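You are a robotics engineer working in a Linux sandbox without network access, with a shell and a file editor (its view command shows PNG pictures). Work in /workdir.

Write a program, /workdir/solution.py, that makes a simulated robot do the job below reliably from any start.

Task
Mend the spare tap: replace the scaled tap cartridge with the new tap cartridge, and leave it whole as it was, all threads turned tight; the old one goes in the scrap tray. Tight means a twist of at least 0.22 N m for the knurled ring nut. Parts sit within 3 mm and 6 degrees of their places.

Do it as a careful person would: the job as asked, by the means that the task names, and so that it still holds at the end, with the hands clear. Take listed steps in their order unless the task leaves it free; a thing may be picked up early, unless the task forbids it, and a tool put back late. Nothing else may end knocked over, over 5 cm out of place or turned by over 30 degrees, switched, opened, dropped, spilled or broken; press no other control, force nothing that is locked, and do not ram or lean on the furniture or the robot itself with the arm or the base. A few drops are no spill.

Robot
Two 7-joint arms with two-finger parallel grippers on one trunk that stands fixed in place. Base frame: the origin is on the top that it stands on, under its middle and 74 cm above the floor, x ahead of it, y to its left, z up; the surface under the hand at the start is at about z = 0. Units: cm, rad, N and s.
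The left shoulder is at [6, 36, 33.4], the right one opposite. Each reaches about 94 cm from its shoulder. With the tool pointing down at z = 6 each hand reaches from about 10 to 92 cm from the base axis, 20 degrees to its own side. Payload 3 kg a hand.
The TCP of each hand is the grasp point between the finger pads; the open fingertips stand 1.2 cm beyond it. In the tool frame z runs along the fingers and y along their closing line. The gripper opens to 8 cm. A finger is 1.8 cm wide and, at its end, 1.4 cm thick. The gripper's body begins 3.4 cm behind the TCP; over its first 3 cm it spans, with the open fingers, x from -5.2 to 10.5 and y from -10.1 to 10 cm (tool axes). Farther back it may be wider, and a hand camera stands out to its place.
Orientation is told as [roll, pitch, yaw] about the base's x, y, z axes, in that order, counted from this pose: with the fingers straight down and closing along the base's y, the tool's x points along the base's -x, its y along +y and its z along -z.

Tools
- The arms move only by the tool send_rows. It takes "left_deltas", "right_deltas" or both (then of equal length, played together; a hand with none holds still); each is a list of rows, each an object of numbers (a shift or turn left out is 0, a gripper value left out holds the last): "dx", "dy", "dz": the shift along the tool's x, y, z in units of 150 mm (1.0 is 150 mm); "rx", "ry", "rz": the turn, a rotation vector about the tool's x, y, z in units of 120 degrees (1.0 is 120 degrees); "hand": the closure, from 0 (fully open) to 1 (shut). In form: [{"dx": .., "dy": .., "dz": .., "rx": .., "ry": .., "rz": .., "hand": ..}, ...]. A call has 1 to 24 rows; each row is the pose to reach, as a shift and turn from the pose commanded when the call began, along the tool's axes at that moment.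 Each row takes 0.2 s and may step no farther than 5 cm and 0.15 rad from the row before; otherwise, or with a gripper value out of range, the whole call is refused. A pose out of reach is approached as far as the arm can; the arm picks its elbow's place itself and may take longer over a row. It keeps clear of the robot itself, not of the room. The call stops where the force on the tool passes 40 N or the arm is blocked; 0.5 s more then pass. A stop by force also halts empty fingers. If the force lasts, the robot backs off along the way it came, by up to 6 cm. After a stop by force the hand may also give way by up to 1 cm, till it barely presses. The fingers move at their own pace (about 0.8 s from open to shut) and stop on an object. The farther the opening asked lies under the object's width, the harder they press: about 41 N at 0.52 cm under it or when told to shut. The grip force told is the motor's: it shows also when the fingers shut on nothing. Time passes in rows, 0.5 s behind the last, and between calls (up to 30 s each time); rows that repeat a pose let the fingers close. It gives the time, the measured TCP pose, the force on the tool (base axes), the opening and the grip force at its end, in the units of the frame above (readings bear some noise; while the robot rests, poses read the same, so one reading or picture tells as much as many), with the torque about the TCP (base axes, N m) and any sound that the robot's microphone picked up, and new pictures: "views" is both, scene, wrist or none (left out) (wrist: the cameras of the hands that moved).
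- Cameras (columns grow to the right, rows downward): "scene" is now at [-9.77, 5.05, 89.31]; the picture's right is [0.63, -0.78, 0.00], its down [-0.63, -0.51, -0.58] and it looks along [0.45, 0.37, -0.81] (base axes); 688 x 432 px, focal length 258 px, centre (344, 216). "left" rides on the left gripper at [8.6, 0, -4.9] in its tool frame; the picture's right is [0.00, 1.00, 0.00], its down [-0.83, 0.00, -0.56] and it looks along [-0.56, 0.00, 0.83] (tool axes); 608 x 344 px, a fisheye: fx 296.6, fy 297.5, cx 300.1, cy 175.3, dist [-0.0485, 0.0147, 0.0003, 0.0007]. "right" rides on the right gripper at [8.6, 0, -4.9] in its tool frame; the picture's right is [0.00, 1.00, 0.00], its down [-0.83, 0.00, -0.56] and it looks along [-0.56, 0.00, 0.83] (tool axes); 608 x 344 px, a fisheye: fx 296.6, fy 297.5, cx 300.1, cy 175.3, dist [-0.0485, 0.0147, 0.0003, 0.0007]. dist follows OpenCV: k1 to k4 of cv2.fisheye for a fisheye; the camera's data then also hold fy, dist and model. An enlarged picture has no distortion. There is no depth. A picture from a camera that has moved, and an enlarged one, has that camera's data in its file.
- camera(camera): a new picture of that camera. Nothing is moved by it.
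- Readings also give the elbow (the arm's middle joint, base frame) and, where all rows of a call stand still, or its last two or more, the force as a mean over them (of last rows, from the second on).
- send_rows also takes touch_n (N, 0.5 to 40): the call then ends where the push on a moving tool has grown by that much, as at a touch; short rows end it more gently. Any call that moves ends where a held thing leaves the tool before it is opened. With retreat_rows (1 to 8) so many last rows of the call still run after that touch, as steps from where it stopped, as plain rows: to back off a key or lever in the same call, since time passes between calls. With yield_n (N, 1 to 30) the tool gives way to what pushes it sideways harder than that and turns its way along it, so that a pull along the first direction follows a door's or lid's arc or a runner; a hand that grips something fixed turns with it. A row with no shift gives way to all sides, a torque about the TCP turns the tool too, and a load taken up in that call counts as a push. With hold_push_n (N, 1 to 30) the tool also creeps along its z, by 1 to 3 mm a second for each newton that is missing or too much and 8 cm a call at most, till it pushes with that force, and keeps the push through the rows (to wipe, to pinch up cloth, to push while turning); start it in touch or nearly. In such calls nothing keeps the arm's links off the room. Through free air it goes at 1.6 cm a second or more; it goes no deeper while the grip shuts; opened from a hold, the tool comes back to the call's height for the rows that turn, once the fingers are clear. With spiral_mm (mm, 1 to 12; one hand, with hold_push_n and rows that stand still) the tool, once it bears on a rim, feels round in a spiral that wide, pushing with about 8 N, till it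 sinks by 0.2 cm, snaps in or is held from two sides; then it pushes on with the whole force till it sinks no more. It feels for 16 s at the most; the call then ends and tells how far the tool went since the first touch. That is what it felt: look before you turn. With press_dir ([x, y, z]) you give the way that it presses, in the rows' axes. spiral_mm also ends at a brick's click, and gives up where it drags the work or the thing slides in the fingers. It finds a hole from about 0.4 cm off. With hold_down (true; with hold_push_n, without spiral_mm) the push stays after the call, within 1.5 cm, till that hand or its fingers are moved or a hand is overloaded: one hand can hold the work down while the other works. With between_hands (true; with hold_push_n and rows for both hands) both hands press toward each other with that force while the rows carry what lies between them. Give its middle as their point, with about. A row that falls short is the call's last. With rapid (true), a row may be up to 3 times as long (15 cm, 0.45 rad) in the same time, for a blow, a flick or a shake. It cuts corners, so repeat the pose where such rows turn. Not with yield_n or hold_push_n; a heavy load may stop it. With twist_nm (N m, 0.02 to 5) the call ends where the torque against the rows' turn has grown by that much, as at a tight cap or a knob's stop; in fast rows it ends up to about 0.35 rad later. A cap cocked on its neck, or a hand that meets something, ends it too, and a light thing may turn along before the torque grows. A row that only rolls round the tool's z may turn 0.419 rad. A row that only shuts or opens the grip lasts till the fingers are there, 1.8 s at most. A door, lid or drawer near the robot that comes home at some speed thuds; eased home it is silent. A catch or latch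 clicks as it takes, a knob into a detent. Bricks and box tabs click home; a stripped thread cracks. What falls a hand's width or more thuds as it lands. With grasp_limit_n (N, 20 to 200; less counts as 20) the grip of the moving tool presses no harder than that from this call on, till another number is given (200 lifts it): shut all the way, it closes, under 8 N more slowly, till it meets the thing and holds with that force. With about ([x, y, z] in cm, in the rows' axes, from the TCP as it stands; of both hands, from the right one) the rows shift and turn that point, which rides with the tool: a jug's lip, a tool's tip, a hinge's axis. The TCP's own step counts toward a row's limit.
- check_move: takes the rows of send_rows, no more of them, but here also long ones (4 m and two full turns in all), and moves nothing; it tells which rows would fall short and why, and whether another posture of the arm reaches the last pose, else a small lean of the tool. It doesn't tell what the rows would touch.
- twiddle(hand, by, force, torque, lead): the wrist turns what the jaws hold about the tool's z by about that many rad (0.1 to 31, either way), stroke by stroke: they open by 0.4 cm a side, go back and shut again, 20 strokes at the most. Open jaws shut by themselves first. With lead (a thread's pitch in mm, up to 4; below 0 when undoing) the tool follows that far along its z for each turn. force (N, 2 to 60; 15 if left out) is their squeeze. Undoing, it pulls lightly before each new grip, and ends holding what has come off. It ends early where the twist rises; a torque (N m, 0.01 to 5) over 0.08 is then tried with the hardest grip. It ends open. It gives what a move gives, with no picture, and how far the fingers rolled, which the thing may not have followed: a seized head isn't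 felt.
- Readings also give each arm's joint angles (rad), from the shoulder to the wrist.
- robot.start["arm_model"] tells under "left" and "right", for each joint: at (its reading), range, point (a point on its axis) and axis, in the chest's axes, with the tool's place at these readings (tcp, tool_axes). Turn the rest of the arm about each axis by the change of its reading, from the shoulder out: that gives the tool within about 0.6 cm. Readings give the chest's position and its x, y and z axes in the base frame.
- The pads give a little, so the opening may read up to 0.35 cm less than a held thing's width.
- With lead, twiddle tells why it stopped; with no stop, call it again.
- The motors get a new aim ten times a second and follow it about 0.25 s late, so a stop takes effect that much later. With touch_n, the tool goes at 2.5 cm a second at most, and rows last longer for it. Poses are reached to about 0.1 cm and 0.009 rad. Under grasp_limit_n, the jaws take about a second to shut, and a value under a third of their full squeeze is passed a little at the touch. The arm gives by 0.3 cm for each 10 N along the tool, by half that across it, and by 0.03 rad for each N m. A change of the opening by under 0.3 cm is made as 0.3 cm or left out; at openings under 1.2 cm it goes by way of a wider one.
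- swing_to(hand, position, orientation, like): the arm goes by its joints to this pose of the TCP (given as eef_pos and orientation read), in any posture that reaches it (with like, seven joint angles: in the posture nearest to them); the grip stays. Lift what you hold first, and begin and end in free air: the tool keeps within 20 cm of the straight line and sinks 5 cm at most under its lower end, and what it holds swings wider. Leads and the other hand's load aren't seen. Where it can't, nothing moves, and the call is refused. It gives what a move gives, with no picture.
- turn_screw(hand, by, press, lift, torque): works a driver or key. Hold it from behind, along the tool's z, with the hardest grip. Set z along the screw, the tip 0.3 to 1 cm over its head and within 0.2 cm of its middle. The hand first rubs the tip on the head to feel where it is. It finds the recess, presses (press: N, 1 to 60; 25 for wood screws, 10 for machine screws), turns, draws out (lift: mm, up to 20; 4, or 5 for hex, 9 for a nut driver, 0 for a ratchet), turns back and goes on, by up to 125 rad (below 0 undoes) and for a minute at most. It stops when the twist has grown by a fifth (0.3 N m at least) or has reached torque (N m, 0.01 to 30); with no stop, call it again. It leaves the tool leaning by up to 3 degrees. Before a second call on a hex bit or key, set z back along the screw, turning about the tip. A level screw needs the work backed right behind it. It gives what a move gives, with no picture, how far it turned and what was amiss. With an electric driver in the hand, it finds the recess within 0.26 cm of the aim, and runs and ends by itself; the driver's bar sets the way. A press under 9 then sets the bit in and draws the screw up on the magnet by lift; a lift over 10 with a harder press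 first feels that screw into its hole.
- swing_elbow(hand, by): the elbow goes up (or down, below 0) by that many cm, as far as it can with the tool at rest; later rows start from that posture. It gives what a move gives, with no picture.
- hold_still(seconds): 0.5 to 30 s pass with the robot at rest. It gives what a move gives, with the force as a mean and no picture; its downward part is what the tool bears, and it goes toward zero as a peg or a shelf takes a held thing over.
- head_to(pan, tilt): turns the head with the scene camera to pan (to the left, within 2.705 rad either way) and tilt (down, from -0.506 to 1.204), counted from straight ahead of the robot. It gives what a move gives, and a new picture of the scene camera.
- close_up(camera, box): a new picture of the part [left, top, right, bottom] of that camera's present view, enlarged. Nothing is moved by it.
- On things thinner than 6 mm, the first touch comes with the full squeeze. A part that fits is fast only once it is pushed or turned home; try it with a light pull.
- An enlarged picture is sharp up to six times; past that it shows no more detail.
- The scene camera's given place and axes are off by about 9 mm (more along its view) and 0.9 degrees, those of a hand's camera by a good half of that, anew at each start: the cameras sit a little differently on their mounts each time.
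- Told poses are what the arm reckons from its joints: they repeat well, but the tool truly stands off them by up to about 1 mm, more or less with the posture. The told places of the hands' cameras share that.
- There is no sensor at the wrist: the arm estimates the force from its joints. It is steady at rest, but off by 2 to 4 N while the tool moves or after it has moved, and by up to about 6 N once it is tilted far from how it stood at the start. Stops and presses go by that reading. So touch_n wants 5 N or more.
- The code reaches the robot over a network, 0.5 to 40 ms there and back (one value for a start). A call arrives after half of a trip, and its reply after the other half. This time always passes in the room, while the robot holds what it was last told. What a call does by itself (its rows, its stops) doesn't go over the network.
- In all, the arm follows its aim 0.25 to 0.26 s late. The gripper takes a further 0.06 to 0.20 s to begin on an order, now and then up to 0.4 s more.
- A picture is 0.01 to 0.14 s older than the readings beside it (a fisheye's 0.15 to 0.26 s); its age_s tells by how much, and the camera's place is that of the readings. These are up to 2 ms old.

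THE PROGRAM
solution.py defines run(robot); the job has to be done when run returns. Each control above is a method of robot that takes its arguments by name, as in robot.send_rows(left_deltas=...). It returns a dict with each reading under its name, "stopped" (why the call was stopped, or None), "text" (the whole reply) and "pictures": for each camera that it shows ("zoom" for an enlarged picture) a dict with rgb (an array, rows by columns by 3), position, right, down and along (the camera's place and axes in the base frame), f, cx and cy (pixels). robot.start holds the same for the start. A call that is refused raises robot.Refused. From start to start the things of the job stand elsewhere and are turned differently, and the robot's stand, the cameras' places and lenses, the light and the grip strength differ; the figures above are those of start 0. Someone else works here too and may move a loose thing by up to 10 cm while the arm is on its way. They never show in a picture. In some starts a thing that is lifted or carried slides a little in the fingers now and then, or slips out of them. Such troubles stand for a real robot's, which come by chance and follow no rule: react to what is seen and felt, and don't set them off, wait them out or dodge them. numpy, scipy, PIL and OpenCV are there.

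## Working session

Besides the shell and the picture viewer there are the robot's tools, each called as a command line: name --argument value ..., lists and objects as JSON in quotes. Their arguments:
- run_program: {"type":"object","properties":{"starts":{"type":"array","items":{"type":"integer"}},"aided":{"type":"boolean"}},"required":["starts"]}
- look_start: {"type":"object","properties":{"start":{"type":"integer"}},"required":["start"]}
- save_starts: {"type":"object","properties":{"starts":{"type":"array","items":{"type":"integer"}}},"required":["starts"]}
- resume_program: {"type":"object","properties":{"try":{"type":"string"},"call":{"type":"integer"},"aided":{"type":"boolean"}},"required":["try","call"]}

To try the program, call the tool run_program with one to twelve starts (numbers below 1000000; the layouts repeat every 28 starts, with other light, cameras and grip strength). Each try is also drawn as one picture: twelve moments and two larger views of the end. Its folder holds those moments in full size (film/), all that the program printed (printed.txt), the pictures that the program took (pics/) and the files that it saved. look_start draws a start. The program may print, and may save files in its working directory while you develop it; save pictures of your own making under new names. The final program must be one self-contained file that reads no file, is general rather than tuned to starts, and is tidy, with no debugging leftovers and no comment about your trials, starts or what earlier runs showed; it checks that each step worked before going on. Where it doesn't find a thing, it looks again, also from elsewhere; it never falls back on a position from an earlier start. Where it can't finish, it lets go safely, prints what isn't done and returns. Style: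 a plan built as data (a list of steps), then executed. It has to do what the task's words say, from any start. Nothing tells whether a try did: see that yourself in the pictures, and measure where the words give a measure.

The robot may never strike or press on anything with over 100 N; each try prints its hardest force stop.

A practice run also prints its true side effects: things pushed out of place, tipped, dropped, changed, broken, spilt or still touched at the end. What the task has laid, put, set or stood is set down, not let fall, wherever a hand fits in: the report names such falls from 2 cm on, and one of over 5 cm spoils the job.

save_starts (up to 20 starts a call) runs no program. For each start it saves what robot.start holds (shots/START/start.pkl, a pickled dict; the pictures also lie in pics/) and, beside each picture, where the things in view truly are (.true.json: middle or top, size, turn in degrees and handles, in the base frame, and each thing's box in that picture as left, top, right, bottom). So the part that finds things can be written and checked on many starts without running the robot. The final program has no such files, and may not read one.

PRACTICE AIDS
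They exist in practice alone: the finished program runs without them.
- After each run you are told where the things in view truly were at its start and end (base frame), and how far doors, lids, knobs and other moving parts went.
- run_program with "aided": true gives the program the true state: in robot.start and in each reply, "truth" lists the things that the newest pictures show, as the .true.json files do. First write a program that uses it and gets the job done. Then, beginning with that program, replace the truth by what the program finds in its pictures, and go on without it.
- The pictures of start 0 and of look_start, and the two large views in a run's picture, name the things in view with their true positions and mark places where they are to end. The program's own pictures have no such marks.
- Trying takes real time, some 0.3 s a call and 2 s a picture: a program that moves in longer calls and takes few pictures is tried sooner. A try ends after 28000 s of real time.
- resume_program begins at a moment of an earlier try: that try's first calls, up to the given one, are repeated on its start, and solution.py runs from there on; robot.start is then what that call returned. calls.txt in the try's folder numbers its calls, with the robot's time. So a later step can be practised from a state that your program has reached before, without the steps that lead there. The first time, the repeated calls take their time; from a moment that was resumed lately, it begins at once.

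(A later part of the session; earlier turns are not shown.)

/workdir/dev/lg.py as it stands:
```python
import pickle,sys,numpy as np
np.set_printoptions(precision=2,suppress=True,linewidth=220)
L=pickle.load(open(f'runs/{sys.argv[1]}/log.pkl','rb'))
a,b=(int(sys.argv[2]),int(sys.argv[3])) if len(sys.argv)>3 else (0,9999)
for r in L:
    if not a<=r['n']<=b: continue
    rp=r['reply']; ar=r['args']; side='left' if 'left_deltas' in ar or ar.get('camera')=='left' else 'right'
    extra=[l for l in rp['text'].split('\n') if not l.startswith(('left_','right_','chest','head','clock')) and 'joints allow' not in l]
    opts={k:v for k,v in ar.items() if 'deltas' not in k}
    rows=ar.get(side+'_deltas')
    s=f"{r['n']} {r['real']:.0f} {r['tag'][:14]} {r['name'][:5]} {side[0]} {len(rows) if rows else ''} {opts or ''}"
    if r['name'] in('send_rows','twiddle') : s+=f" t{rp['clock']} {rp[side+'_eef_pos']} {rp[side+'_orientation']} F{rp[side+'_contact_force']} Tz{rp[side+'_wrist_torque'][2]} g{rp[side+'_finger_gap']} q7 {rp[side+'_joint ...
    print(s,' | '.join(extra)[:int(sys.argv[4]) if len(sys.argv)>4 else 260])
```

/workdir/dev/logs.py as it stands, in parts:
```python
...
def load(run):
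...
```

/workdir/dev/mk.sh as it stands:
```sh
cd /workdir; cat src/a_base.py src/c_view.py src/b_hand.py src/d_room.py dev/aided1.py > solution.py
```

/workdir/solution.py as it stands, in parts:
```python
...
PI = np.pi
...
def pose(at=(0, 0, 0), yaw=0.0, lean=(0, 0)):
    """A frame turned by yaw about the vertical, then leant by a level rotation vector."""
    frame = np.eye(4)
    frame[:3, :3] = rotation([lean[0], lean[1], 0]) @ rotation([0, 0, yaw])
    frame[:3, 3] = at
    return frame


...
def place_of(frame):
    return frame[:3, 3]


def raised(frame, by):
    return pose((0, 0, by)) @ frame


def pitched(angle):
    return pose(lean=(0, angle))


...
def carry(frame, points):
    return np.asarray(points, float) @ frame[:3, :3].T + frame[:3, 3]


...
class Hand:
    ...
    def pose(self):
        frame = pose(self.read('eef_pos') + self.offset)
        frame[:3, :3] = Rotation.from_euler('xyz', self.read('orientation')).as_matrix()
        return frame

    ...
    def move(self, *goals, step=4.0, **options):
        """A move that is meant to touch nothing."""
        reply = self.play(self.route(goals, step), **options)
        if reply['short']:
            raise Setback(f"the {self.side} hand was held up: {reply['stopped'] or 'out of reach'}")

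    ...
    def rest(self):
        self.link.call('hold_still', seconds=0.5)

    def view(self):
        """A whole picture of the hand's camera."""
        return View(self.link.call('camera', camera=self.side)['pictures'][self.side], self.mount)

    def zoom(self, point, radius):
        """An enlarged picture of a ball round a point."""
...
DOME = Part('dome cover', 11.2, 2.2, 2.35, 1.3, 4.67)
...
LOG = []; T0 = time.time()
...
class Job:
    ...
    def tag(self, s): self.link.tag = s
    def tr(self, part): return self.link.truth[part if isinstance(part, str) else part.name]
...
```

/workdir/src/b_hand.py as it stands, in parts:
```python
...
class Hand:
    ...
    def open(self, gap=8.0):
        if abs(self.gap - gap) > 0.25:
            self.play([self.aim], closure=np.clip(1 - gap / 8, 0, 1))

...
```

run_program --starts '[0,1,2,3,5,7,12,14]' --aided true

```text
start 0: the program ran to its end; ended at 321 s after 253 calls; force stops 1, the hardest at 40 N; side effects: none; picture: runs/020_start0/film.png
truly, at the start (base frame, cm): new tap cartridge middle [24.6, 32.5, 4.2], turned -102.0 degrees; tap handle middle [35.5, 28.9, 15.0], turned -90.0 degrees; dome cover middle [35.5, 25.5, 12.3], turned -90.0 degrees; scrap tray top [22.8, 11.2, 0.4], turned 11.0 degrees; filter housing middle [39.1, 69.0, 6.9], turned -90.0 degrees; filter housing middle [30.3, 69.0, 6.9], turned -90.0 degrees; pump unit middle [52.5, -9.5, 7.6], turned -90.0 degrees; filter housing middle [21.5, 69.0, 6.9], turned -90.0 degrees; leaflet middle [57.6, 20.7, 13.3], turned -103.0 degrees; turned pump stand middle [52.5, -9.5, 5.0], turned -90.0 degrees; soap flask middle [43.5, -11.5, 5.6], turned -90.0 degrees
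truly, at the end (base frame, cm): new tap cartridge middle [35.4, 25.5, 10.8], turned -90.0 degrees; tap handle middle [35.5, 28.9, 15.0], turned -90.0 degrees; dome cover middle [35.5, 25.5, 12.3], turned -77.0 degrees; scaled tap cartridge middle [22.6, 11.2, 4.6], turned -79.0 degrees; scrap tray top [22.8, 11.2, 0.4], turned 11.0 degrees; pump unit middle [52.5, -9.5, 7.6], turned -90.0 degrees; soap flask middle [43.5, -11.5, 5.6], turned -90.0 degrees; filter housing middle [21.5, 69.0, 6.9], turned -90.0 degrees; filter housing middle [30.3, 69.0, 6.9], turned -90.0 degrees; brush pot middle [28.5, -3.0, 2.4], turned -90.0 degrees; turned pump stand middle [52.5, -9.5, 5.0], turned -90.0 degrees; pump collar middle [35.0, -13.0, 1.0], turned -90.0 degrees; filter housing middle [39.1, 69.0, 6.9], turned -90.0 degrees; pump head middle [27.0, -13.8, 1.1], turned -90.0 degrees; leaflet middle [57.6, 20.7, 13.3], turned -103.0 degrees; scrap tray middle [22.8, 11.2, 1.1], turned 11.0 degrees
10s #12 survey dome cove [35.5, 25.5, 12.3] yaw -90.0 tilt 0 new tap c [24.6, 32.5, 4.2] yaw -102.0 tilt 0 scrap tra [22.8, 11.2, 1.1] yaw 11.0 tilt 0
48s #47 put tap handl [38.2, 13.1, 1.7] yaw -150.0 tilt 0 meant [35.5  11.4  -0.08]
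71s #66 put dome cove [19.0, -0.4, 1.1] yaw -60.0 tilt 0 meant [18.98 -0.44 -0.  ]
114s #89 unscrewed 18.0 pull True [ 3.6 -4.5 -3.1] knurled r [35.5, 25.5, 12.0] yaw -138.0 tilt 0
124s #95 unscrewed 22.5 pull False [ 2.8 -0.2 -4.1] knurled r [35.4, 25.7, 12.6] yaw 119.0 tilt 0
133s #103 put height off 3.0403732504487144 None
137s #108 MOVED 3.0 knurled r [12.9, -5.2, 1.2] yaw 47.0 tilt 0 was [12.9  -4.94  3.04] -180
137s #108 put knurled r [12.9, -5.2, 1.2] yaw 47.0 tilt 0 meant [12.9  -4.94  3.04]
159s #128 put scaled ta [22.6, 11.2, 4.6] yaw -79.0 tilt 0 meant [22.71 11.28  0.38]
182s #148 fit new tap c hover err [ 0.16 -0.08 -0.04] end [ 0.09 -0.1   0.01] True [-1.  -0.6  1. ]
185s #152 fitted new tap c [35.4, 25.5, 10.8] yaw -90.0 tilt 0
214s #170 fit knurled r hover err [0.06 0.08 0.01] end [-0.01 -0.08  0.02] True [ 0.8  0.  -0.5]
218s #171 started 4.8 None [35.65 25.4  12.99] [ 2.1 -2.3  6.1] [-0.28 -0.02 -0.04]
227s #175 run 9.2 False 3.83 21.3 -0.11 [35.47 25.43 12.49]
235s #179 run 13.7 False 3.73 20.2 -0.19 [35.5  25.43 12.43]
245s #183 run 18.1 False 3.83 20.9 -0.2 [35.47 25.43 12.43]
251s #187 run 22.5 True 4.75 19.0 -0.59 [35.52 25.49 12.23]
253s #190 before tight knurled r [35.5, 25.5, 11.6] yaw -20.0 tilt 0 0.7
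254s #191 tight -0.02 True 4.75 -0.83
254s #192 tight knurled r [35.5, 25.5, 11.6] yaw -20.0 tilt 0
258s #196 fitted knurled r [35.5, 25.5, 11.6] yaw -20.0 tilt 0
281s #213 fit dome cove hover err [-0.    0.07 -0.02] end [0.02 0.05 0.15] True [-0.3 -2.6  1. ]
282s #214 press [-0.02  0.01 -0.  ] True
285s #218 fitted dome cove [35.5, 25.5, 12.3] yaw -77.0 tilt 0
294s #225 SETBACK the right hand was held up: stopped in row 8 (right hand): the force on the tool passed its limit at 40 N (the readings are from after the stop); the commanded pose is now the measured one grasp tap handle [35.38 11.4   1.22] 5.94 stopped in row 8 (right hand): the force on the tool passed its limit at 40 N (the readings are from after the stop); the commanded pose is now the measured one
296s #230 tap handl [38.2, 13.1, 1.7] yaw -150.0 tilt 0
316s #248 fit tap handl hover err [ 0.02 -0.01  0.02] end [0.   0.06 0.06] True [ 0.4 -0.4  0.9]
319s #252 fitted tap handl [35.5, 28.9, 15.0] yaw -90.0 tilt 3
321s #253 done
real 421

start 1: the program ran to its end; ended at 363 s after 291 calls; force stops 1, the hardest at 40 N; side effects: none; picture: runs/020_start1/film.png
truly, at the start (base frame, cm): new tap cartridge middle [24.5, 35.3, 4.2], turned -129.0 degrees; tap handle middle [35.5, 28.9, 15.0], turned -90.0 degrees; dome cover middle [35.5, 25.5, 12.3], turned -90.0 degrees; scrap tray top [23.6, 15.0, 0.4], turned -15.0 degrees; pump unit middle [52.5, -9.5, 7.6], turned -90.0 degrees; leaflet middle [53.8, 30.1, 13.3], turned -103.0 degrees; turned pump stand middle [52.5, -9.5, 5.0], turned -90.0 degrees; filter housing middle [39.1, 69.0, 6.9], turned -90.0 degrees; filter housing middle [30.3, 69.0, 6.9], turned -90.0 degrees; soap flask middle [43.5, -11.5, 5.6],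 turned -90.0 degrees; filter housing middle [21.5, 69.0, 6.9], turned -90.0 degrees
truly, at the end (base frame, cm): new tap cartridge middle [35.3, 25.5, 10.8], turned -91.0 degrees; tap handle middle [35.6, 28.8, 15.0], turned -91.0 degrees; dome cover middle [35.5, 25.5, 12.3], turned 128.0 degrees; scaled tap cartridge middle [23.5, 14.9, 4.6], turned -75.0 degrees; scrap tray top [23.6, 15.0, 0.4], turned -15.0 degrees; pump unit middle [52.5, -9.5, 7.6], turned -90.0 degrees; soap flask middle [43.5, -11.5, 5.6], turned -90.0 degrees; filter housing middle [21.5, 69.0, 6.9], turned -90.0 degrees; filter housing middle [30.3, 69.0, 6.9], turned -90.0 degrees; brush pot middle [28.5, -3.0, 2.4], turned -90.0 degrees; turned pump stand middle [52.5, -9.5, 5.0], turned -90.0 degrees; pump collar middle [35.0, -13.0, 1.0], turned -90.0 degrees; filter housing middle [39.1, 69.0, 6.9], turned -90.0 degrees; pump head middle [27.0, -13.8, 1.1], turned -90.0 degrees; pressure meter middle [14.0, 79.1, 2.7], turned -90.0 degrees; flush stopper middle [14.0, 73.9, 2.3], turned -90.0 degrees
aw 114.0 tilt 2 gap 3.81
141s #103 SLID [-0.21 -0.07  0.  ] knurled r [19.2, -6.7, 4.1] yaw -15.0 tilt 2 gap 3.81
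146s #109 put knurled r [19.1, -6.6, 1.2] yaw -15.0 tilt 0 meant [19.03 -6.44  0.  ]
168s #129 put scaled ta [23.5, 14.9, 4.6] yaw -75.0 tilt 0 meant [23.58 14.92  0.4 ]
170s #135 staging needed
192s #162 put new tap c [12.8, 8.3, 4.2] yaw -91.0 tilt 0 meant [12.94  8.53  0.02]
211s #179 fit new tap c hover err [ 0.04  0.04 -0.05] end [ 0.05  0.09 -0.  ] True [0.4 0.5 0.2]
214s #183 fitted new tap c [35.4, 25.5, 10.8] yaw -90.0 tilt 0
226s #194 SLID [ 0.07 -0.16 -0.33] knurled r [19.1, -6.9, 4.9] yaw -15.0 tilt 0 gap 3.7
242s #201 fit knurled r hover err [ 0.06 -0.06  0.05] end [-0.15  0.04  0.15] True [-0.5  3.9 -1.5]
246s #202 started 4.8 None [35.64 25.62 13.47] [3.1 7.2 5. ] [ 0.12  0.15 -0.04]
255s #206 run 9.2 False 3.83 17.9 -0.08 [35.37 25.63 12.83]
264s #210 run 13.6 False 3.73 18.1 0.14 [35.46 25.62 12.71]
272s #214 run 18.0 False 3.81 17.5 -0.03 [35.31 25.65 12.59]
281s #218 run 22.5 False 3.81 19.8 0.2 [35.17 25.68 12.66]
287s #222 before tight knurled r [35.5, 25.5, 11.5] yaw -119.0 tilt 0 -0.06
291s #223 tight -0.42 True 3.73 0.06
291s #224 tight knurled r [35.5, 25.5, 11.5] yaw -120.0 tilt 0
294s #228 fitted knurled r [35.5, 25.5, 11.5] yaw -120.0 tilt 0
314s #245 fit dome cove hover err [0.03 0.   0.06] end [-0.05  0.05  0.11] True [-0.5 -0.5  1. ]
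316s #246 press [-0.1   0.02 -0.03] True
319s #250 fitted dome cove [35.5, 25.5, 12.3] yaw 128.0 tilt 0
324s #255 MOVED 6.7 tap handl [12.4, -1.8, 1.7] yaw 51.0 tilt 0 was [19.27  5.48  0.  ] -120
331s #262 SETBACK the right hand was held up: stopped in row 8 (right hand): the force on the tool passed its limit at 40 N (the readings are from after the stop); the commanded pose is now the measured one grasp tap handle [14.5   0.91  1.22] 5.94 stopped in row 8 (right hand): the force on the tool passed its limit at 40 N (the readings are from after the stop); the commanded pose is now the measured one
333s #267 tap handl [12.4, -1.8, 1.7] yaw 51.0 tilt 0
351s #282 SLID [-0.19 -0.07  0.05] tap handl [35.7, 28.5, 18.8] yaw -91.0 tilt 0 gap 4.19
355s #285 fit tap handl hover err [ 0.08 -0.08  0.01] end [-0.   -0.06  1.38] True [ 0.4  0.  -0.3]
358s #286 spiral [-0.1  -0.03  0.12] stopped in row 3 (right hand): it sank and bears again, or is held from two sides; the commanded pose is now the measured one
361s #290 fitted tap handl [35.6, 28.8, 15.0] yaw -91.0 tilt 3
363s #291 done
real 486

start 2: the program ran to its end; ended at 385 s after 332 calls; force stops 0; side effects: none; picture: runs/020_start2/film.png
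truly, at the start (base frame, cm): new tap cartridge middle [24.4, 41.7, 4.2], turned -99.0 degrees; tap handle middle [35.5, 28.9, 15.0], turned -90.0 degrees; dome cover middle [35.5, 25.5, 12.3], turned -90.0 degrees; scrap tray top [20.5, 28.4, 0.4], turned -90.0 degrees; filter housing middle [39.1, 69.0, 6.9], turned -90.0 degrees; filter housing middle [30.3, 69.0, 6.9], turned -90.0 degrees; filter housing middle [21.5, 69.0, 6.9], turned -90.0 degrees; pump unit middle [52.5, -9.5, 7.6], turned -90.0 degrees; leaflet middle [54.8, 26.3, 13.3], turned -82.0 degrees; turned pump stand middle [52.5, -9.5, 5.0], turned -90.0 degrees; soap flask middle [43.5, -11.5, 5.6], turned -90.0 degrees
truly, at the end (base frame, cm): new tap cartridge middle [35.3, 25.5, 10.8], turned -90.0 degrees; tap handle middle [35.5, 28.8, 15.0], turned -90.0 degrees; knurled ring nut middle [35.5, 25.5, 11.6], turned 162.0 degrees; dome cover middle [35.5, 25.5, 12.3], turned 124.0 degrees; scaled tap cartridge middle [20.4, 26.7, 4.6], turned -30.0 degrees; scrap tray top [20.5, 28.4, 0.4], turned -90.0 degrees; pump unit middle [52.5, -9.5, 7.6], turned -90.0 degrees; soap flask middle [43.5, -11.5, 5.6], turned -90.0 degrees; filter housing middle [21.5, 69.0, 6.9], turned -90.0 degrees; filter housing middle [30.3, 69.0, 6.9], turned -90.0 degrees; brush pot middle [28.5, -3.0, 2.4], turned -90.0 degrees; turned pump stand middle [52.5, -9.5, 5.0], turned -90.0 degrees; pump collar middle [35.0, -13.0, 1.0], turned -90.0 degrees; filter housing middle [39.1, 69.0, 6.9], turned -90.0 degrees; pump head middle [27.0, -13.8, 1.1], turned -90.0 degrees; pressure meter middle [14.0, 79.1, 2.7], turned -90.0 degrees
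0
122s #95 unscrewed 22.4 pull False [ 1.   0.8 -1.5] knurled r [35.7, 25.4, 12.6] yaw 115.0 tilt 1
132s #102 SLID [-0.21 -0.01 -0.08] knurled r [22.1, 15.8, 4.1] yaw -14.0 tilt 1 gap 3.82
137s #108 put knurled r [22.0, 15.9, 1.2] yaw -14.0 tilt 0 meant [22.05 15.97 -0.02]
159s #146 put scaled ta [20.4, 26.7, 4.6] yaw -30.0 tilt 0 meant [20.61 26.91  0.38]
163s #149 staging needed
189s #185 put new tap c [36.9, 47.4, 4.2] yaw 0.0 tilt 0 meant [36.97 47.52  0.03]
195s #186 staging needed
221s #208 put new tap c [43.3, 10.0, 4.2] yaw 90.0 tilt 0 meant [43.06 10.08 -0.02]
249s #226 fit new tap c hover err [ 0.06 -0.09 -0.05] end [0.04 0.   0.15] True [ 0.8  1.4 -2.1]
252s #230 fitted new tap c [35.3, 25.5, 10.8] yaw -90.0 tilt 0
275s #248 fit knurled r hover err [-0.02 -0.15  0.02] end [-0.   -0.03  0.06] True [-0.6 -0.8 -2.7]
279s #249 started 4.8 None [35.42 25.59 13.04] [-0.5 -3.5  5.9] [-0.08  0.23 -0.18]
288s #253 run 9.3 False 3.85 17.1 0.01 [35.51 25.61 12.62]
296s #257 run 13.8 False 3.71 20.4 0.01 [35.52 25.61 12.53]
304s #261 run 18.3 False 3.82 17.0 0.03 [35.54 25.6  12.42]
310s #265 run 22.8 True 4.82 18.0 -0.4 [35.5  25.68 12.37]
313s #268 before tight knurled r [35.5, 25.5, 11.6] yaw 162.0 tilt 0 1.05
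314s #269 tight -0.02 True 4.79 -0.61
314s #270 tight knurled r [35.5, 25.5, 11.6] yaw 162.0 tilt 0
317s #274 fitted knurled r [35.5, 25.5, 11.6] yaw 162.0 tilt 0
335s #288 SLID [-0.19  0.07  0.04] dome cove [35.6, 25.3, 18.0] yaw 124.0 tilt 0 gap 4.64
340s #291 fit dome cove hover err [ 0.09  0.01 -0.1 ] end [0.05 0.03 0.15] True [ 0.5 -0.5 -0.1]
341s #292 press [0.07 0.   0.02] True
344s #296 fitted dome cove [35.5, 25.5, 12.3] yaw 124.0 tilt 0
352s #303 SETBACK the right hand was held up: stopped in row 8 (right hand): the force on the tool changed by as much as was asked; the commanded pose now lies on the row's line, as far along as the tool got grasp tap handle [35.43 11.47  1.2 ] 5.98 stopped in row 8 (right hand): the force on the tool changed by as much as was asked; the commanded pose now lies on the row's line, as far along as the tool got
354s #308 tap handl [32.6, 13.1, 1.7] yaw -30.0 tilt 0
373s #326 fit tap handl hover err [ 0.03  0.03 -0.04] end [ 0.04 -0.    1.29] True [-0.9  0.  -2.1]
380s #327 spiral [-0.05 -0.12  0.14] stopped in row 3 (right hand): it sank and bears again, or is held from two sides; the commanded pose is now the measured one
382s #331 fitted tap handl [35.5, 28.8, 15.0] yaw -90.0 tilt 3
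385s #332 done
real 543

start 3: the program ran to its end; ended at 243 s after 183 calls; force stops 0; side effects: tap cartridge is still touched; picture: runs/020_start3/film.png
truly, at the start (base frame, cm): new tap cartridge middle [41.3, 35.1, 4.2], turned 161.0 degrees; tap handle middle [35.5, 28.9, 15.0], turned -90.0 degrees; dome cover middle [35.5, 25.5, 12.3], turned -90.0 degrees; scrap tray top [18.7, 13.1, 0.4], turned 30.0 degrees; pump unit middle [52.5, -9.5, 7.6], turned -90.0 degrees; turned pump stand middle [52.5, -9.5, 5.0], turned -90.0 degrees; soap flask middle [43.5, -11.5, 5.6], turned -90.0 degrees; leaflet middle [60.4, 34.9, 13.3], turned -89.0 degrees; rail bow middle [52.4, -31.0, 7.5], turned -90.0 degrees; filter housing middle [39.1, 69.0, 6.9], turned -90.0 degrees; leaflet middle [67.9, -29.5, 13.3], turned -90.0 degrees; filter housing middle [30.3, 69.0, 6.9], turned -90.0 degrees; pump collar middle [35.0, -13.0, 1.0], turned -90.0 degrees; brush pot middle [28.5, -3.0, 2.4], turned -90.0 degrees
truly, at the end (base frame, cm): new tap cartridge middle [36.2, 24.5, 17.3], turned -84.0 degrees; tap handle middle [38.3, 13.1, 1.7], turned -150.0 degrees; knurled ring nut middle [18.7, -7.0, 1.2], turned 136.0 degrees; dome cover middle [18.8, 1.0, 1.1], turned -60.0 degrees; scaled tap cartridge middle [18.6, 13.1, 4.6], turned -90.0 degrees; scrap tray top [18.7, 13.1, 0.4], turned 30.0 degrees; leaflet middle [60.4, 34.9, 13.3], turned -89.0 degrees; scrap tray middle [18.7, 13.1, 1.1], turned 30.0 degrees; brush pot middle [28.5, -3.0, 2.4], turned -90.0 degrees; filter housing middle [21.5, 69.0, 6.9], turned -90.0 degrees; filter housing middle [30.3, 69.0, 6.9], turned -90.0 degrees; pump unit middle [52.5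, -9.5, 7.6], turned -90.0 degrees; soap flask middle [43.5, -11.5, 5.6], turned -90.0 degrees; turned pump stand middle [52.5, -9.5, 5.0], turned -90.0 degrees; filter housing middle [39.1, 69.0, 6.9], turned -90.0 degrees; pump collar middle [35.0, -13.0, 1.0], turned -90.0 degrees
12s #12 survey dome cove [35.5, 25.5, 12.3] yaw -90.0 tilt 0 new tap c [41.3, 35.1, 4.2] yaw 161.0 tilt 0 scrap tra [18.7, 13.1, 1.1] yaw 30.0 tilt 0
51s #47 put tap handl [38.3, 13.1, 1.7] yaw -150.0 tilt 0 meant [35.56 11.55 -0.01]
74s #66 put dome cove [18.8, 1.0, 1.1] yaw -60.0 tilt 0 meant [18.95  1.   -0.03]
116s #89 unscrewed 18.0 pull True [ 2.8  6.1 -1.1] knurled r [35.5, 25.5, 12.0] yaw -138.0 tilt 0
127s #95 unscrewed 22.5 pull True [5.3 7.  0. ] knurled r [35.5, 25.4, 12.2] yaw 122.0 tilt 8
137s #101 unscrewed 26.9 pull True [3.9 6.5 0.5] knurled r [35.4, 25.4, 12.2] yaw 10.0 tilt 8
148s #107 unscrewed 31.4 pull False [ 5.1  5.1 -2.1] knurled r [35.3, 25.3, 12.6] yaw -93.0 tilt 9
151s #110 SLID [ 0.22 -0.   -0.25] knurled r [35.2, 25.1, 18.3] yaw -93.0 tilt 8 gap 3.8
158s #114 SLID [-0.14  0.12 -0.06] knurled r [18.7, -6.9, 4.4] yaw 137.0 tilt 9 gap 3.8
165s #120 put knurled r [18.7, -7.0, 1.2] yaw 136.0 tilt 0 meant [18.72 -6.78  0.17]
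187s #140 put scaled ta [18.6, 13.1, 4.6] yaw -90.0 tilt 0 meant [18.84 13.13  0.39]
191s #143 staging needed
221s #166 put new tap c [47.7, 11.5, 4.2] yaw 0.0 tilt 0 meant [47.69 11.66  0.06]
241s #178 SETBACK the right hand was held up: out of reach carry [36.39 24.59 20.36] 0.85 head pan, tilt: [0.454, 1.121]
243s #183 new tap c [36.2, 24.5, 17.3] yaw -84.0 tilt 0
  raise Setback(f"the {self.side} hand was held up: {reply['stopped'] or 'out of reach'}")
<run_path>.Setback: the right hand was held up: out of reach

During handling of the above exception, another exception occurred:

Traceback (most recent call last):
  File "solution.py", line 806, in run
    try: job.run()
         ~~~~~~~^^
  File "solution.py", line 801, in run
    self.again(p, lambda: self.fetch(p), fit_)
    ~~~~~~~~~~^^^^^^^^^^^^^^^^^^^^^^^^^^^^^^^^
  File "solution.py", line 787, in again
    if t['foot_top_z'][0] > 0.6 or t['tilt'] > 10: raise Failure('no recovery')
                                                   ^^^^^^^^^^^^^^^^^^^^^^^^^^^^
<run_path>.Failure: no recovery

real 322

start 5: the program ran to its end; ended at 252 s after 205 calls; force stops 0; side effects: none; picture: runs/020_start5/film.png
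truly, at the start (base frame, cm): new tap cartridge middle [32.5, 51.4, 4.2], turned -68.0 degrees; tap handle middle [35.5, 38.9, 15.0], turned -90.0 degrees; dome cover middle [35.5, 35.5, 12.3], turned -90.0 degrees; scrap tray top [18.7, 25.0, 0.4], turned 14.0 degrees; pump unit middle [52.5, 0.5, 7.6], turned -90.0 degrees; turned pump stand middle [52.5, 0.5, 5.0], turned -90.0 degrees; soap flask middle [43.5, -1.5, 5.6], turned -90.0 degrees; rail bow middle [52.4, -21.0, 7.5], turned -90.0 degrees; leaflet middle [67.9, -19.5, 13.3], turned -90.0 degrees; pump collar middle [35.0, -3.0, 1.0], turned -90.0 degrees; long drilled block middle [52.5, -21.0, 1.7], turned -90.0 degrees; leaflet middle [65.5, 32.3, 13.3], turned -92.0 degrees; caddy base middle [40.6, -19.5, 2.7], turned -90.0 degrees; brush pot middle [28.5, 7.0, 2.4], turned -90.0 degrees
truly, at the end (base frame, cm): new tap cartridge middle [46.0, 44.2, 4.2], turned -180.0 degrees; tap handle middle [38.4, 23.1, 1.7], turned -150.0 degrees; knurled ring nut middle [47.5, 28.8, 1.2], turned -72.0 degrees; dome cover middle [18.9, 14.1, 1.1], turned -60.0 degrees; scaled tap cartridge middle [18.6, 24.9, 4.6], turned -46.0 degrees; scrap tray top [18.7, 25.0, 0.4], turned 14.0 degrees; rail bow middle [52.4, -21.0, 7.5], turned -90.0 degrees; pump unit middle [52.5, 0.5, 7.6], turned -90.0 degrees; soap flask middle [43.5, -1.5, 5.6], turned -90.0 degrees; filter housing middle [21.5, 79.0, 6.9], turned -90.0 degrees; turned pump stand middle [52.5, 0.5, 5.0], turned -90.0 degrees; filter housing middle [30.3, 79.0, 6.9], turned -90.0 degrees; caddy base middle [40.6, -19.5, 2.7], turned -90.0 degrees; pump collar middle [35.0, -3.0, 1.0], turned -90.0 degrees; long drilled block middle [52.5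, -21.0, 1.7], turned -90.0 degrees; filter housing middle [39.1, 79.0, 6.9], turned -90.0 degrees
12s #12 survey dome cove [35.5, 35.5, 12.3] yaw -90.0 tilt 0 new tap c [32.5, 51.4, 4.2] yaw -68.0 tilt 0 scrap tra [18.7, 25.0, 1.1] yaw 14.0 tilt 0
50s #47 put tap handl [38.4, 23.1, 1.7] yaw -150.0 tilt 0 meant [35.52 21.46 -0.01]
72s #66 put dome cove [18.9, 14.1, 1.1] yaw -60.0 tilt 0 meant [18.94 14.16 -0.  ]
114s #89 unscrewed 18.4 pull True [-0.5  3.5  0.2] knurled r [35.5, 35.5, 12.0] yaw -115.0 tilt 0
124s #95 unscrewed 23.0 pull False [-1.   0.  -2.6] knurled r [35.6, 35.4, 12.6] yaw 148.0 tilt 1
142s #109 put knurled r [47.5, 28.8, 1.2] yaw -72.0 tilt 0 meant [47.58 28.9   0.03]
164s #131 put scaled ta [18.6, 24.9, 4.6] yaw -46.0 tilt 0 meant [18.65 24.96  0.41]
168s #134 staging needed
194s #158 put new tap c [47.4, 56.0, 4.2] yaw -91.0 tilt 0 meant [47.55 56.09  0.  ]
198s #159 staging needed
221s #181 put new tap c [46.1, 44.2, 4.2] yaw 179.0 tilt 0 meant [46.05 44.07 -0.01]
226s #182 staging needed
248s #204 put new tap c [46.0, 44.2, 4.2] yaw -180.0 tilt 0 meant [45.95 44.05 -0.02]
Traceback (most recent call last):
  File "solution.py", line 806, in run
    try: job.run()
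         ~~~~~~~^^
  File "solution.py", line 801, in run
    self.again(p, lambda: self.fetch(p), fit_)
    ~~~~~~~~~~^^^^^^^^^^^^^^^^^^^^^^^^^^^^^^^^
  File "solution.py", line 780, in again
    for s in steps: s()
                    ~^^
  File "solution.py", line 801, in <lambda>
    self.again(p, lambda: self.fetch(p), fit_)
                          ~~~~~~~~~~^^^
  File "solution.py", line 737, in fetch
    raise Failure('fetch')
<run_path>.Failure: fetch

real 326

start 7: the program ran to its end; ended at 170 s after 132 calls; force stops 0; side effects: none; picture: runs/020_start7/film.png
truly, at the start (base frame, cm): new tap cartridge middle [42.6, 39.9, 4.2], turned -25.0 degrees; tap handle middle [35.5, 28.9, 15.0], turned -90.0 degrees; dome cover middle [35.5, 25.5, 12.3], turned -90.0 degrees; scrap tray top [24.6, 13.8, 0.4], turned -16.0 degrees; pump unit middle [52.5, -9.5, 7.6], turned -90.0 degrees; leaflet middle [56.8, 17.4, 13.3], turned -89.0 degrees; turned pump stand middle [52.5, -9.5, 5.0], turned -90.0 degrees; filter housing middle [39.1, 69.0, 6.9], turned -90.0 degrees; soap flask middle [43.5, -11.5, 5.6], turned -90.0 degrees; filter housing middle [30.3, 69.0, 6.9], turned -90.0 degrees; filter housing middle [21.5, 69.0, 6.9], turned -90.0 degrees; leaflet middle [67.9, -29.5, 13.3], turned -90.0 degrees; rail bow middle [52.4, -31.0, 7.5], turned -90.0 degrees
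truly, at the end (base frame, cm): new tap cartridge middle [42.6, 39.9, 4.2], turned -25.0 degrees; tap handle middle [38.6, 10.0, 1.7], turned 180.0 degrees; knurled ring nut middle [18.5, -3.6, 1.2], turned -13.0 degrees; dome cover middle [18.8, 3.9, 1.1], turned -90.0 degrees; scaled tap cartridge middle [24.4, 13.8, 4.6], turned -76.0 degrees; scrap tray top [24.6, 13.8, 0.4], turned -16.0 degrees; pump unit middle [52.5, -9.5, 7.6], turned -90.0 degrees; soap flask middle [43.5, -11.5, 5.6], turned -90.0 degrees; turned pump stand middle [52.5, -9.5, 5.0], turned -90.0 degrees; filter housing middle [21.5, 69.0, 6.9], turned -90.0 degrees; rail bow middle [52.4, -31.0, 7.5], turned -90.0 degrees; filter housing middle [30.3, 69.0, 6.9], turned -90.0 degrees; pump collar middle [35.0, -13.0, 1.0], turned -90.0 degrees; brush pot middle [28.5, -3.0, 2.4], turned -90.0 degrees; filter housing middle [39.1, 69.0, 6.9], turned -90.0 degrees; pump head middle [27.0, -13.8, 1.1], turned -90.0 degrees
12s #12 survey dome cove [35.5, 25.5, 12.3] yaw -90.0 tilt 0 new tap c [42.6, 39.9, 4.2] yaw -25.0 tilt 0 scrap tra [24.6, 13.8, 1.1] yaw -16.0 tilt 0
46s #41 SLID [-0.18  0.05 -0.09] tap handl [38.6, 10.0, 4.6] yaw 180.0 tilt 3 gap 4.17
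51s #47 put tap handl [38.6, 10.0, 1.7] yaw 180.0 tilt 0 meant [35.4   9.99 -0.13]
74s #66 put dome cove [18.8, 3.9, 1.1] yaw -90.0 tilt 0 meant [18.94  3.95 -0.  ]
116s #89 unscrewed 18.1 pull True [ 3.4  1.3 -0.1] knurled r [35.5, 25.5, 12.0] yaw -135.0 tilt 0
127s #95 unscrewed 22.5 pull False [ 3.9  3.8 -3.7] knurled r [35.3, 25.4, 12.5] yaw 121.0 tilt 3
130s #98 SLID [ 0.14 -0.17 -0.06] knurled r [35.2, 25.4, 18.2] yaw 121.0 tilt 3 gap 3.8
137s #102 SLID [ 0.15  0.13 -0.05] knurled r [18.5, -3.4, 4.3] yaw -12.0 tilt 3 gap 3.8
142s #108 put knurled r [18.5, -3.6, 1.2] yaw -13.0 tilt 0 meant [18.61 -3.5   0.1 ]
164s #128 put scaled ta [24.4, 13.8, 4.6] yaw -76.0 tilt 0 meant [24.69 13.76  0.36]
167s #131 staging needed
Traceback (most recent call last):
  File "solution.py", line 806, in run
    try: job.run()
         ~~~~~~~^^
  File "solution.py", line 801, in run
    self.again(p, lambda: self.fetch(p), fit_)
    ~~~~~~~~~~^^^^^^^^^^^^^^^^^^^^^^^^^^^^^^^^
  File "solution.py", line 780, in again
    for s in steps: s()
                    ~^^
  File "solution.py", line 801, in <lambda>
    self.again(p, lambda: self.fetch(p), fit_)
                          ~~~~~~~~~~^^^
  File "solution.py", line 733, in fetch
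    if not self.pick(part, self.left, True): raise Failure('cannot reach')
                                             ^^^^^^^^^^^^^^^^^^^^^^^^^^^^^
<run_path>.Failure: cannot reach

real 212

start 12: the program ran to its end; ended at 332 s after 257 calls; force stops 2, the hardest at 40 N; side effects: none; picture: runs/020_start12/film.png
truly, at the start (base frame, cm): new tap cartridge middle [43.4, 17.6, 4.2], turned -135.0 degrees; tap handle middle [35.5, 28.9, 15.0], turned -90.0 degrees; dome cover middle [35.5, 25.5, 12.3], turned -90.0 degrees; scrap tray top [22.1, 12.1, 0.4], turned -38.0 degrees; leaflet middle [58.6, 18.7, 13.3], turned -91.0 degrees; pump unit middle [52.5, -9.5, 7.6], turned -90.0 degrees; turned pump stand middle [52.5, -9.5, 5.0], turned -90.0 degrees; filter housing middle [39.1, 69.0, 6.9], turned -90.0 degrees; soap flask middle [43.5, -11.5, 5.6], turned -90.0 degrees; filter housing middle [30.3, 69.0, 6.9], turned -90.0 degrees
truly, at the end (base frame, cm): new tap cartridge middle [35.4, 25.5, 10.8], turned -90.0 degrees; tap handle middle [35.5, 28.9, 15.0], turned -90.0 degrees; dome cover middle [35.5, 25.5, 12.3], turned 148.0 degrees; scaled tap cartridge middle [22.2, 12.1, 4.6], turned -68.0 degrees; scrap tray top [22.1, 12.1, 0.4], turned -38.0 degrees; pump unit middle [52.5, -9.5, 7.6], turned -90.0 degrees; soap flask middle [43.5, -11.5, 5.6], turned -90.0 degrees; filter housing middle [21.5, 69.0, 6.9], turned -90.0 degrees; filter housing middle [30.3, 69.0, 6.9], turned -90.0 degrees; brush pot middle [28.5, -3.0, 2.4], turned -90.0 degrees; turned pump stand middle [52.5, -9.5, 5.0], turned -90.0 degrees; pump collar middle [35.0, -13.0, 1.0], turned -90.0 degrees; filter housing middle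 [39.1, 69.0, 6.9], turned -90.0 degrees; leaflet middle [58.6, 18.7, 13.3], turned -91.0 degrees; pump head middle [27.0, -13.8, 1.1], turned -90.0 degrees; pressure meter middle [14.0, 79.1, 2.7], turned -90.0 degrees
7, 10.1, 1.7] yaw -180.0 tilt 0 meant [35.52 10.07 -0.11]
74s #66 put dome cove [17.5, 2.6, 1.1] yaw -120.0 tilt 0 meant [17.44  2.53  0.03]
119s #89 unscrewed 18.1 pull True [-3.4 -2.3 -0.1] knurled r [35.5, 25.5, 12.0] yaw -135.0 tilt 0
129s #95 unscrewed 22.6 pull False [-4.9 -4.4 -3.5] knurled r [35.7, 25.7, 12.5] yaw 122.0 tilt 2
132s #98 SLID [-0.26  0.02 -0.02] knurled r [35.7, 25.8, 18.3] yaw 122.0 tilt 2 gap 3.81
144s #108 put knurled r [18.8, -4.6, 1.2] yaw -12.0 tilt 0 meant [18.76 -4.73  0.05]
166s #128 put scaled ta [22.2, 12.1, 4.6] yaw -68.0 tilt 0 meant [22.23 12.13  0.45]
188s #147 fit new tap c hover err [ 0.08 -0.06 -0.07] end [ 0.1  -0.05  0.09] True [-1.1 -1.4  2.2]
191s #151 fitted new tap c [35.3, 25.4, 10.8] yaw -90.0 tilt 0
214s #168 fit knurled r hover err [-0.08  0.02 -0.04] end [-0.04 -0.01  0.06] True [-0.5  0.1  1.8]
217s #169 started 3.7 None [35.46 25.45 12.88] [-2.2 -4.3  4.5] [-0.07 -0.12  0.09]
226s #173 run 8.2 False 3.81 20.0 -0.04 [35.37 25.47 12.64]
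234s #177 run 12.7 False 3.74 18.3 -0.03 [35.48 25.47 12.5 ]
242s #181 run 17.1 False 3.81 19.4 0.02 [35.41 25.45 12.44]
247s #185 run 18.4 False 3.81 20.3 0.04 [35.44 25.48 12.45]
255s #189 run 19.3 False 3.74 20.3 0.28 [35.31 25.5  12.44]
260s #193 before tight knurled r [35.5, 25.5, 11.5] yaw 43.0 tilt 0 0.17
261s #194 tight -0.02 True 3.81 -0.05
261s #195 tight knurled r [35.5, 25.5, 11.5] yaw 42.0 tilt 0
264s #199 fitted knurled r [35.5, 25.5, 11.5] yaw 42.0 tilt 0
286s #216 fit dome cove hover err [ 0.   -0.04  0.  ] end [ 0.01 -0.1   0.26] True [-1.3 -2.1 -0.6]
288s #217 press [ 0.01 -0.16  0.01] True
291s #221 fitted dome cove [35.5, 25.5, 12.3] yaw 148.0 tilt 0
301s #228 SETBACK the right hand was held up: stopped in row 8 (right hand): the force on the tool changed by as much as was asked; the commanded pose now lies on the row's line, as far along as the tool got grasp tap handle [35.29 10.31  1.25] 5.98 stopped in row 8 (right hand): the force on the tool changed by as much as was asked; the commanded pose now lies on the row's line, as far along as the tool got
303s #233 tap handl [38.7, 10.1, 1.7] yaw -180.0 tilt 0
324s #251 fit tap handl hover err [ 0.04 -0.06 -0.03] end [ 0.   -0.04  1.34] True [-1.7 -1.9 -1.5]
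326s #252 spiral [-0.07 -0.04  0.09] stopped in row 3 (right hand): it sank and bears again, or is held from two sides; the commanded pose is now the measured one
330s #256 fitted tap handl [35.5, 28.9, 15.0] yaw -90.0 tilt 3
332s #257 done
real 442

start 14: the program ran to its end; ended at 64 s after 59 calls; force stops 1, the hardest at 68 N; side effects: none; picture: runs/020_start14/film.png
truly, at the start (base frame, cm): new tap cartridge middle [20.7, 28.7, 4.2], turned 41.0 degrees; tap handle middle [35.5, 28.9, 15.0], turned -90.0 degrees; dome cover middle [35.5, 25.5, 12.3], turned -90.0 degrees; scrap tray top [33.5, 41.2, 0.4], turned 95.0 degrees; pump unit middle [52.5, -9.5, 7.6], turned -90.0 degrees; turned pump stand middle [52.5, -9.5, 5.0], turned -90.0 degrees; leaflet middle [53.2, 21.1, 13.3], turned -92.0 degrees; filter housing middle [39.1, 69.0, 6.9], turned -90.0 degrees; filter housing middle [30.3, 69.0, 6.9], turned -90.0 degrees; scrap tray middle [33.5, 41.2, 1.1], turned 95.0 degrees; soap flask middle [43.5, -11.5, 5.6], turned -90.0 degrees; filter housing middle [21.5, 69.0, 6.9], turned -90.0 degrees; rail bow middle [52.4, -31.0, 7.5], turned -90.0 degrees; leaflet middle [67.9, -29.5, 13.3], turned -90.0 degrees; pump collar middle [35.0, -13.0, 1.0], turned -90.0 degrees
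truly, at the end (base frame, cm): new tap cartridge middle [20.7, 28.7, 4.2], turned 41.0 degrees; tap handle middle [28.2, 13.1, 1.7], turned -30.0 degrees; knurled ring nut middle [35.5, 25.5, 11.5], turned -90.0 degrees; dome cover middle [35.5, 25.5, 12.3], turned -90.0 degrees; scaled tap cartridge middle [35.3, 25.5, 10.8], turned -90.0 degrees; scrap tray top [33.5, 41.2, 0.4], turned 95.0 degrees; leaflet middle [53.2, 21.1, 13.3], turned -92.0 degrees; scrap tray middle [33.5, 41.2, 1.1], turned 95.0 degrees; brush pot middle [28.5, -3.0, 2.4], turned -90.0 degrees; filter housing middle [21.5, 69.0, 6.9], turned -90.0 degrees; filter housing middle [30.3, 69.0, 6.9], turned -90.0 degrees; soap flask middle [43.5, -11.5, 5.6], turned -90.0 degrees; pump unit middle [52.5, -9.5, 7.6], turned -90.0 degrees; turned pump stand middle [52.5, -9.5, 5.0], turned -90.0 degrees; pump collar middle [35.0, -13.0, 1.0], turned -90.0 degrees; pump head middle [27.0, -13.8, 1.1], turned -90.0 degrees
12s #12 survey dome cove [35.5, 25.5, 12.3] yaw -90.0 tilt 0 new tap c [20.7, 28.7, 4.2] yaw 41.0 tilt 0 scrap tra [33.5, 41.2, 1.1] yaw 95.0 tilt 0
50s #47 put tap handl [28.2, 13.1, 1.7] yaw -30.0 tilt 0 meant [31.01 11.5  -0.05]
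62s #54 SETBACK the right hand was held up: stopped in row 4 (right hand): the force on the tool passed its limit at 68 N (the readings are from after the stop); the commanded pose is now the measured one lift [35.47 25.51 12.51] 4.71 stopped in row 4 (right hand): the force on the tool passed its limit at 68 N (the readings are from after the stop); the commanded pose is now the measured one
64s #59 dome cove [35.5, 25.5, 12.3] yaw -90.0 tilt 0
the stop); the commanded pose is now the measured one

During handling of the above exception, another exception occurred:

Traceback (most recent call last):
  File "solution.py", line 806, in run
    try: job.run()
         ~~~~~~~^^
  File "solution.py", line 796, in run
    for p in (HANDLE, DOME, NUT): self.again(p, lambda: self.take_off(p), lambda: self.park(p))
                                  ~~~~~~~~~~^^^^^^^^^^^^^^^^^^^^^^^^^^^^^^^^^^^^^^^^^^^^^^^^^^^
  File "solution.py", line 787, in again
    if t['foot_top_z'][0] > 0.6 or t['tilt'] > 10: raise Failure('no recovery')
                                                   ^^^^^^^^^^^^^^^^^^^^^^^^^^^^
<run_path>.Failure: no recovery

real 82
```

```bash
cd /workdir && python3 dev/lg.py 020_start0 99 104 330; echo; python3 dev/lg.py 020_start0 219 226 200; echo; python3 dev/lg.py 020_start3 172 178 330; python3 - <<'E'
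import pickle,glob
for r in sorted(glob.glob('/workdir/runs/020*')):
    L=pickle.load(open(r+'/log.pkl','rb'))
    print(r[-8:],[(x['reply']['right_gripper_force'],x['reply']['right_finger_gap']) for x in L if x['args'].get('grasp_limit_n')==200 and 'right_deltas' in x['args']][:5])
E
```

```text
99 162 inhand knurled check r 5  every row is in reach
100 167 carry send_ r 15  t131.2 [12.95, -4.85, 5.29] [0.002, 0.002, -3.14] F[0.3, -1.7, -2.2] Tz-0.12 g3.81 q7 -2.353 
101 168 inhand knurled hold_ r  {'seconds': 0.5} 
102 169 inhand knurled close r  {'camera': 'right', 'box': [181, 106, 419, 344]} 2.07 times; it has an f, cx and cy of its own
103 170 put send_ r 4 {'touch_n': 6} t133.0 [12.95, -4.85, 5.3] [0.002, 0.002, -3.14] F[0.2, -1.7, -2.1] Tz-0.12 g3.81 q7 -2.351 right hand out of reach, approached as far as the arm can: row 1 (row 1: the arm would meet the robot's body; short by 0.8 cm and 0.0 rad)
104 170 put send_ r 1  t133.9 [12.95, -4.85, 5.3] [0.002, 0.002, -3.14] F[0.3, -1.7, -1.2] Tz-0.11 g5.81 q7 -2.351 

219 375 mounted dome c check r 5  every row is in reach
220 377 approach send_ r 13  t288.4 [35.45, 11.47, 8.57] [0.0, 0.0, 0.525] F[-1.4, -0.9, -1.8] Tz-0.07 g6.64 q7 0.688 
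221 378 look tap handl hold_ r  {'seconds': 0.5} 
222 379 look tap handl camer r  {'camera': 'right'} taken
223 380 look tap handl close r  {'camera': 'right', 'box': [190, 72, 414, 296]} 2.39 times; it has an f, cx and cy of its own
224 381 look tap handl send_ r 1  t290.4 [35.44, 11.48, 8.56] [-0.002, 0.002, 0.527] F[-1.3, -0.9, -1.8] Tz-0.08 g5.94 q7 0.686 
225 384 grasp tap hand send_ r 8 {'touch_n': 9} t294.1 [35.38, 11.48, 1.22] [0.0, 0.002, 0.527] F[-0.3, -2.0, -1.1] Tz-0.15 g5.94 q7 0.744 stops so far: 1, the hardest at 40 N | stopped in row 8 (right hand): the force on the tool passed its limit at 40 N (the readings are from after the stop); the commanded pose is now the measured one
226 385 setback camer r  {'camera': 'right'} taken

172 300 look new tap c close r  {'camera': 'right', 'box': [212, 54, 392, 234]} 3.04 times; it has an f, cx and cy of its own
173 303 grasp new tap  send_ r 8 {'touch_n': 9} t233.7 [47.75, 11.53, 7.28] [-0.005, 0.003, -0.002] F[1.9, 1.3, 2.3] Tz-0.13 g2.85 q7 0.288 
174 305 grasp new tap  send_ r 1 {'grasp_limit_n': 200} t234.8 [47.76, 11.52, 7.29] [-0.005, 0.003, -0.002] F[2.3, 1.1, 2.4] Tz-0.16 g0.85 q7 0.288 
175 306 lift send_ r 2  t235.7 [47.68, 11.57, 11.26] [-0.005, 0.005, 0.0] F[1.5, 0.0, -1.9] Tz-0.17 g0.85 q7 0.309 
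176 307 inhand new tap hold_ r  {'seconds': 0.5} 
177 309 inhand new tap close r  {'camera': 'right', 'box': [193, 132, 405, 344]} 2.36 times; it has an f, cx and cy of its own
178 316 carry send_ r 17  t240.6 [36.39, 24.51, 20.36] [-0.002, 0.0, -1.475] F[1.2, 0.3, -0.5] Tz-0.07 g0.85 q7 2.07 right hand out of reach, approached as far as the arm can: row 16 (row 16: the arm would meet the robot's body; short by 1.1 cm and 0.105 rad)
0_start0 [(41.3, 4.16), (40.6, 4.67), (41.3, 3.7), (40.5, 3.81), (41.1, 3.7)]
0_start1 [(26.0, 4.19), (26.3, 4.67), (26.4, 3.7), (26.3, 3.81), (25.5, 3.73)]
_start12 [(39.6, 4.17), (39.8, 4.65), (40.3, 3.71), (40.6, 3.81), (39.8, 3.71)]
_start14 [(45.1, 4.16), (45.1, 4.71)]
0_start2 [(43.9, 4.18), (44.0, 4.64), (44.1, 3.67), (43.7, 3.78), (43.6, 3.71)]
0_start3 [(44.0, 4.15), (43.6, 4.65), (43.9, 3.7), (44.1, 3.8), (43.5, 3.7)]
0_start5 [(26.7, 4.18), (27.1, 4.67), (26.5, 3.72), (27.0, 3.8), (27.3, 3.8)]
0_start7 [(41.4, 4.17), (41.1, 4.66), (40.9, 3.69), (40.4, 3.8), (41.5, 3.69)]
```

```bash
cd /workdir && cat > dev/collect.py <<'E'
def run(robot):
    job = Job(robot); self = job
    try:
        self.tag('survey')
        self.left.move(raised(self.left.aim, 46 - self.left.aim[2, 3]), pose((22, 72, 46), -0.6))
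        self.right.move(raised(self.right.aim, 42 - self.right.aim[2, 3]))
        for x, y in ((24, 0), (29, 4), (24, 7), (24, 20), (29, 24), (24, 27)):
            self.right.move(pose((x, y, 46)) @ pitched(0.3) @ pose((8.6, 0, -4.9))); self.right.rest(); self.right.view()
        self.tap = pose((*self.tr(DOME)['centre'][:2], 0), PI/2)
        top = carry(self.tap, (0, 0, 16)); self.tag('verify'); self.right.zoom(top, 8)
        self.tag('calibrate')
        for d, yaw, a in [((0, 0, 29), 0, 0), ((0, 3, 21), 0, 0), ((0, 0, 22), PI/2, 0), ((0, 3, 21), PI, 0), ((0, 0, 29), PI, 0)]:
            self.right.move(pose(place_of(self.tap) + d, yaw) @ pitched(a)); self.right.rest(); self.right.zoom(top, 4.0 if d[2] < 28 else 9)
    except Exception: print(traceback.format_exc()[-300:])
    pickle.dump(LOG, open('log.pkl', 'wb'))
E
sh dev/mk.sh; cat dev/collect.py >> solution.py
```

```text
(no output)
```

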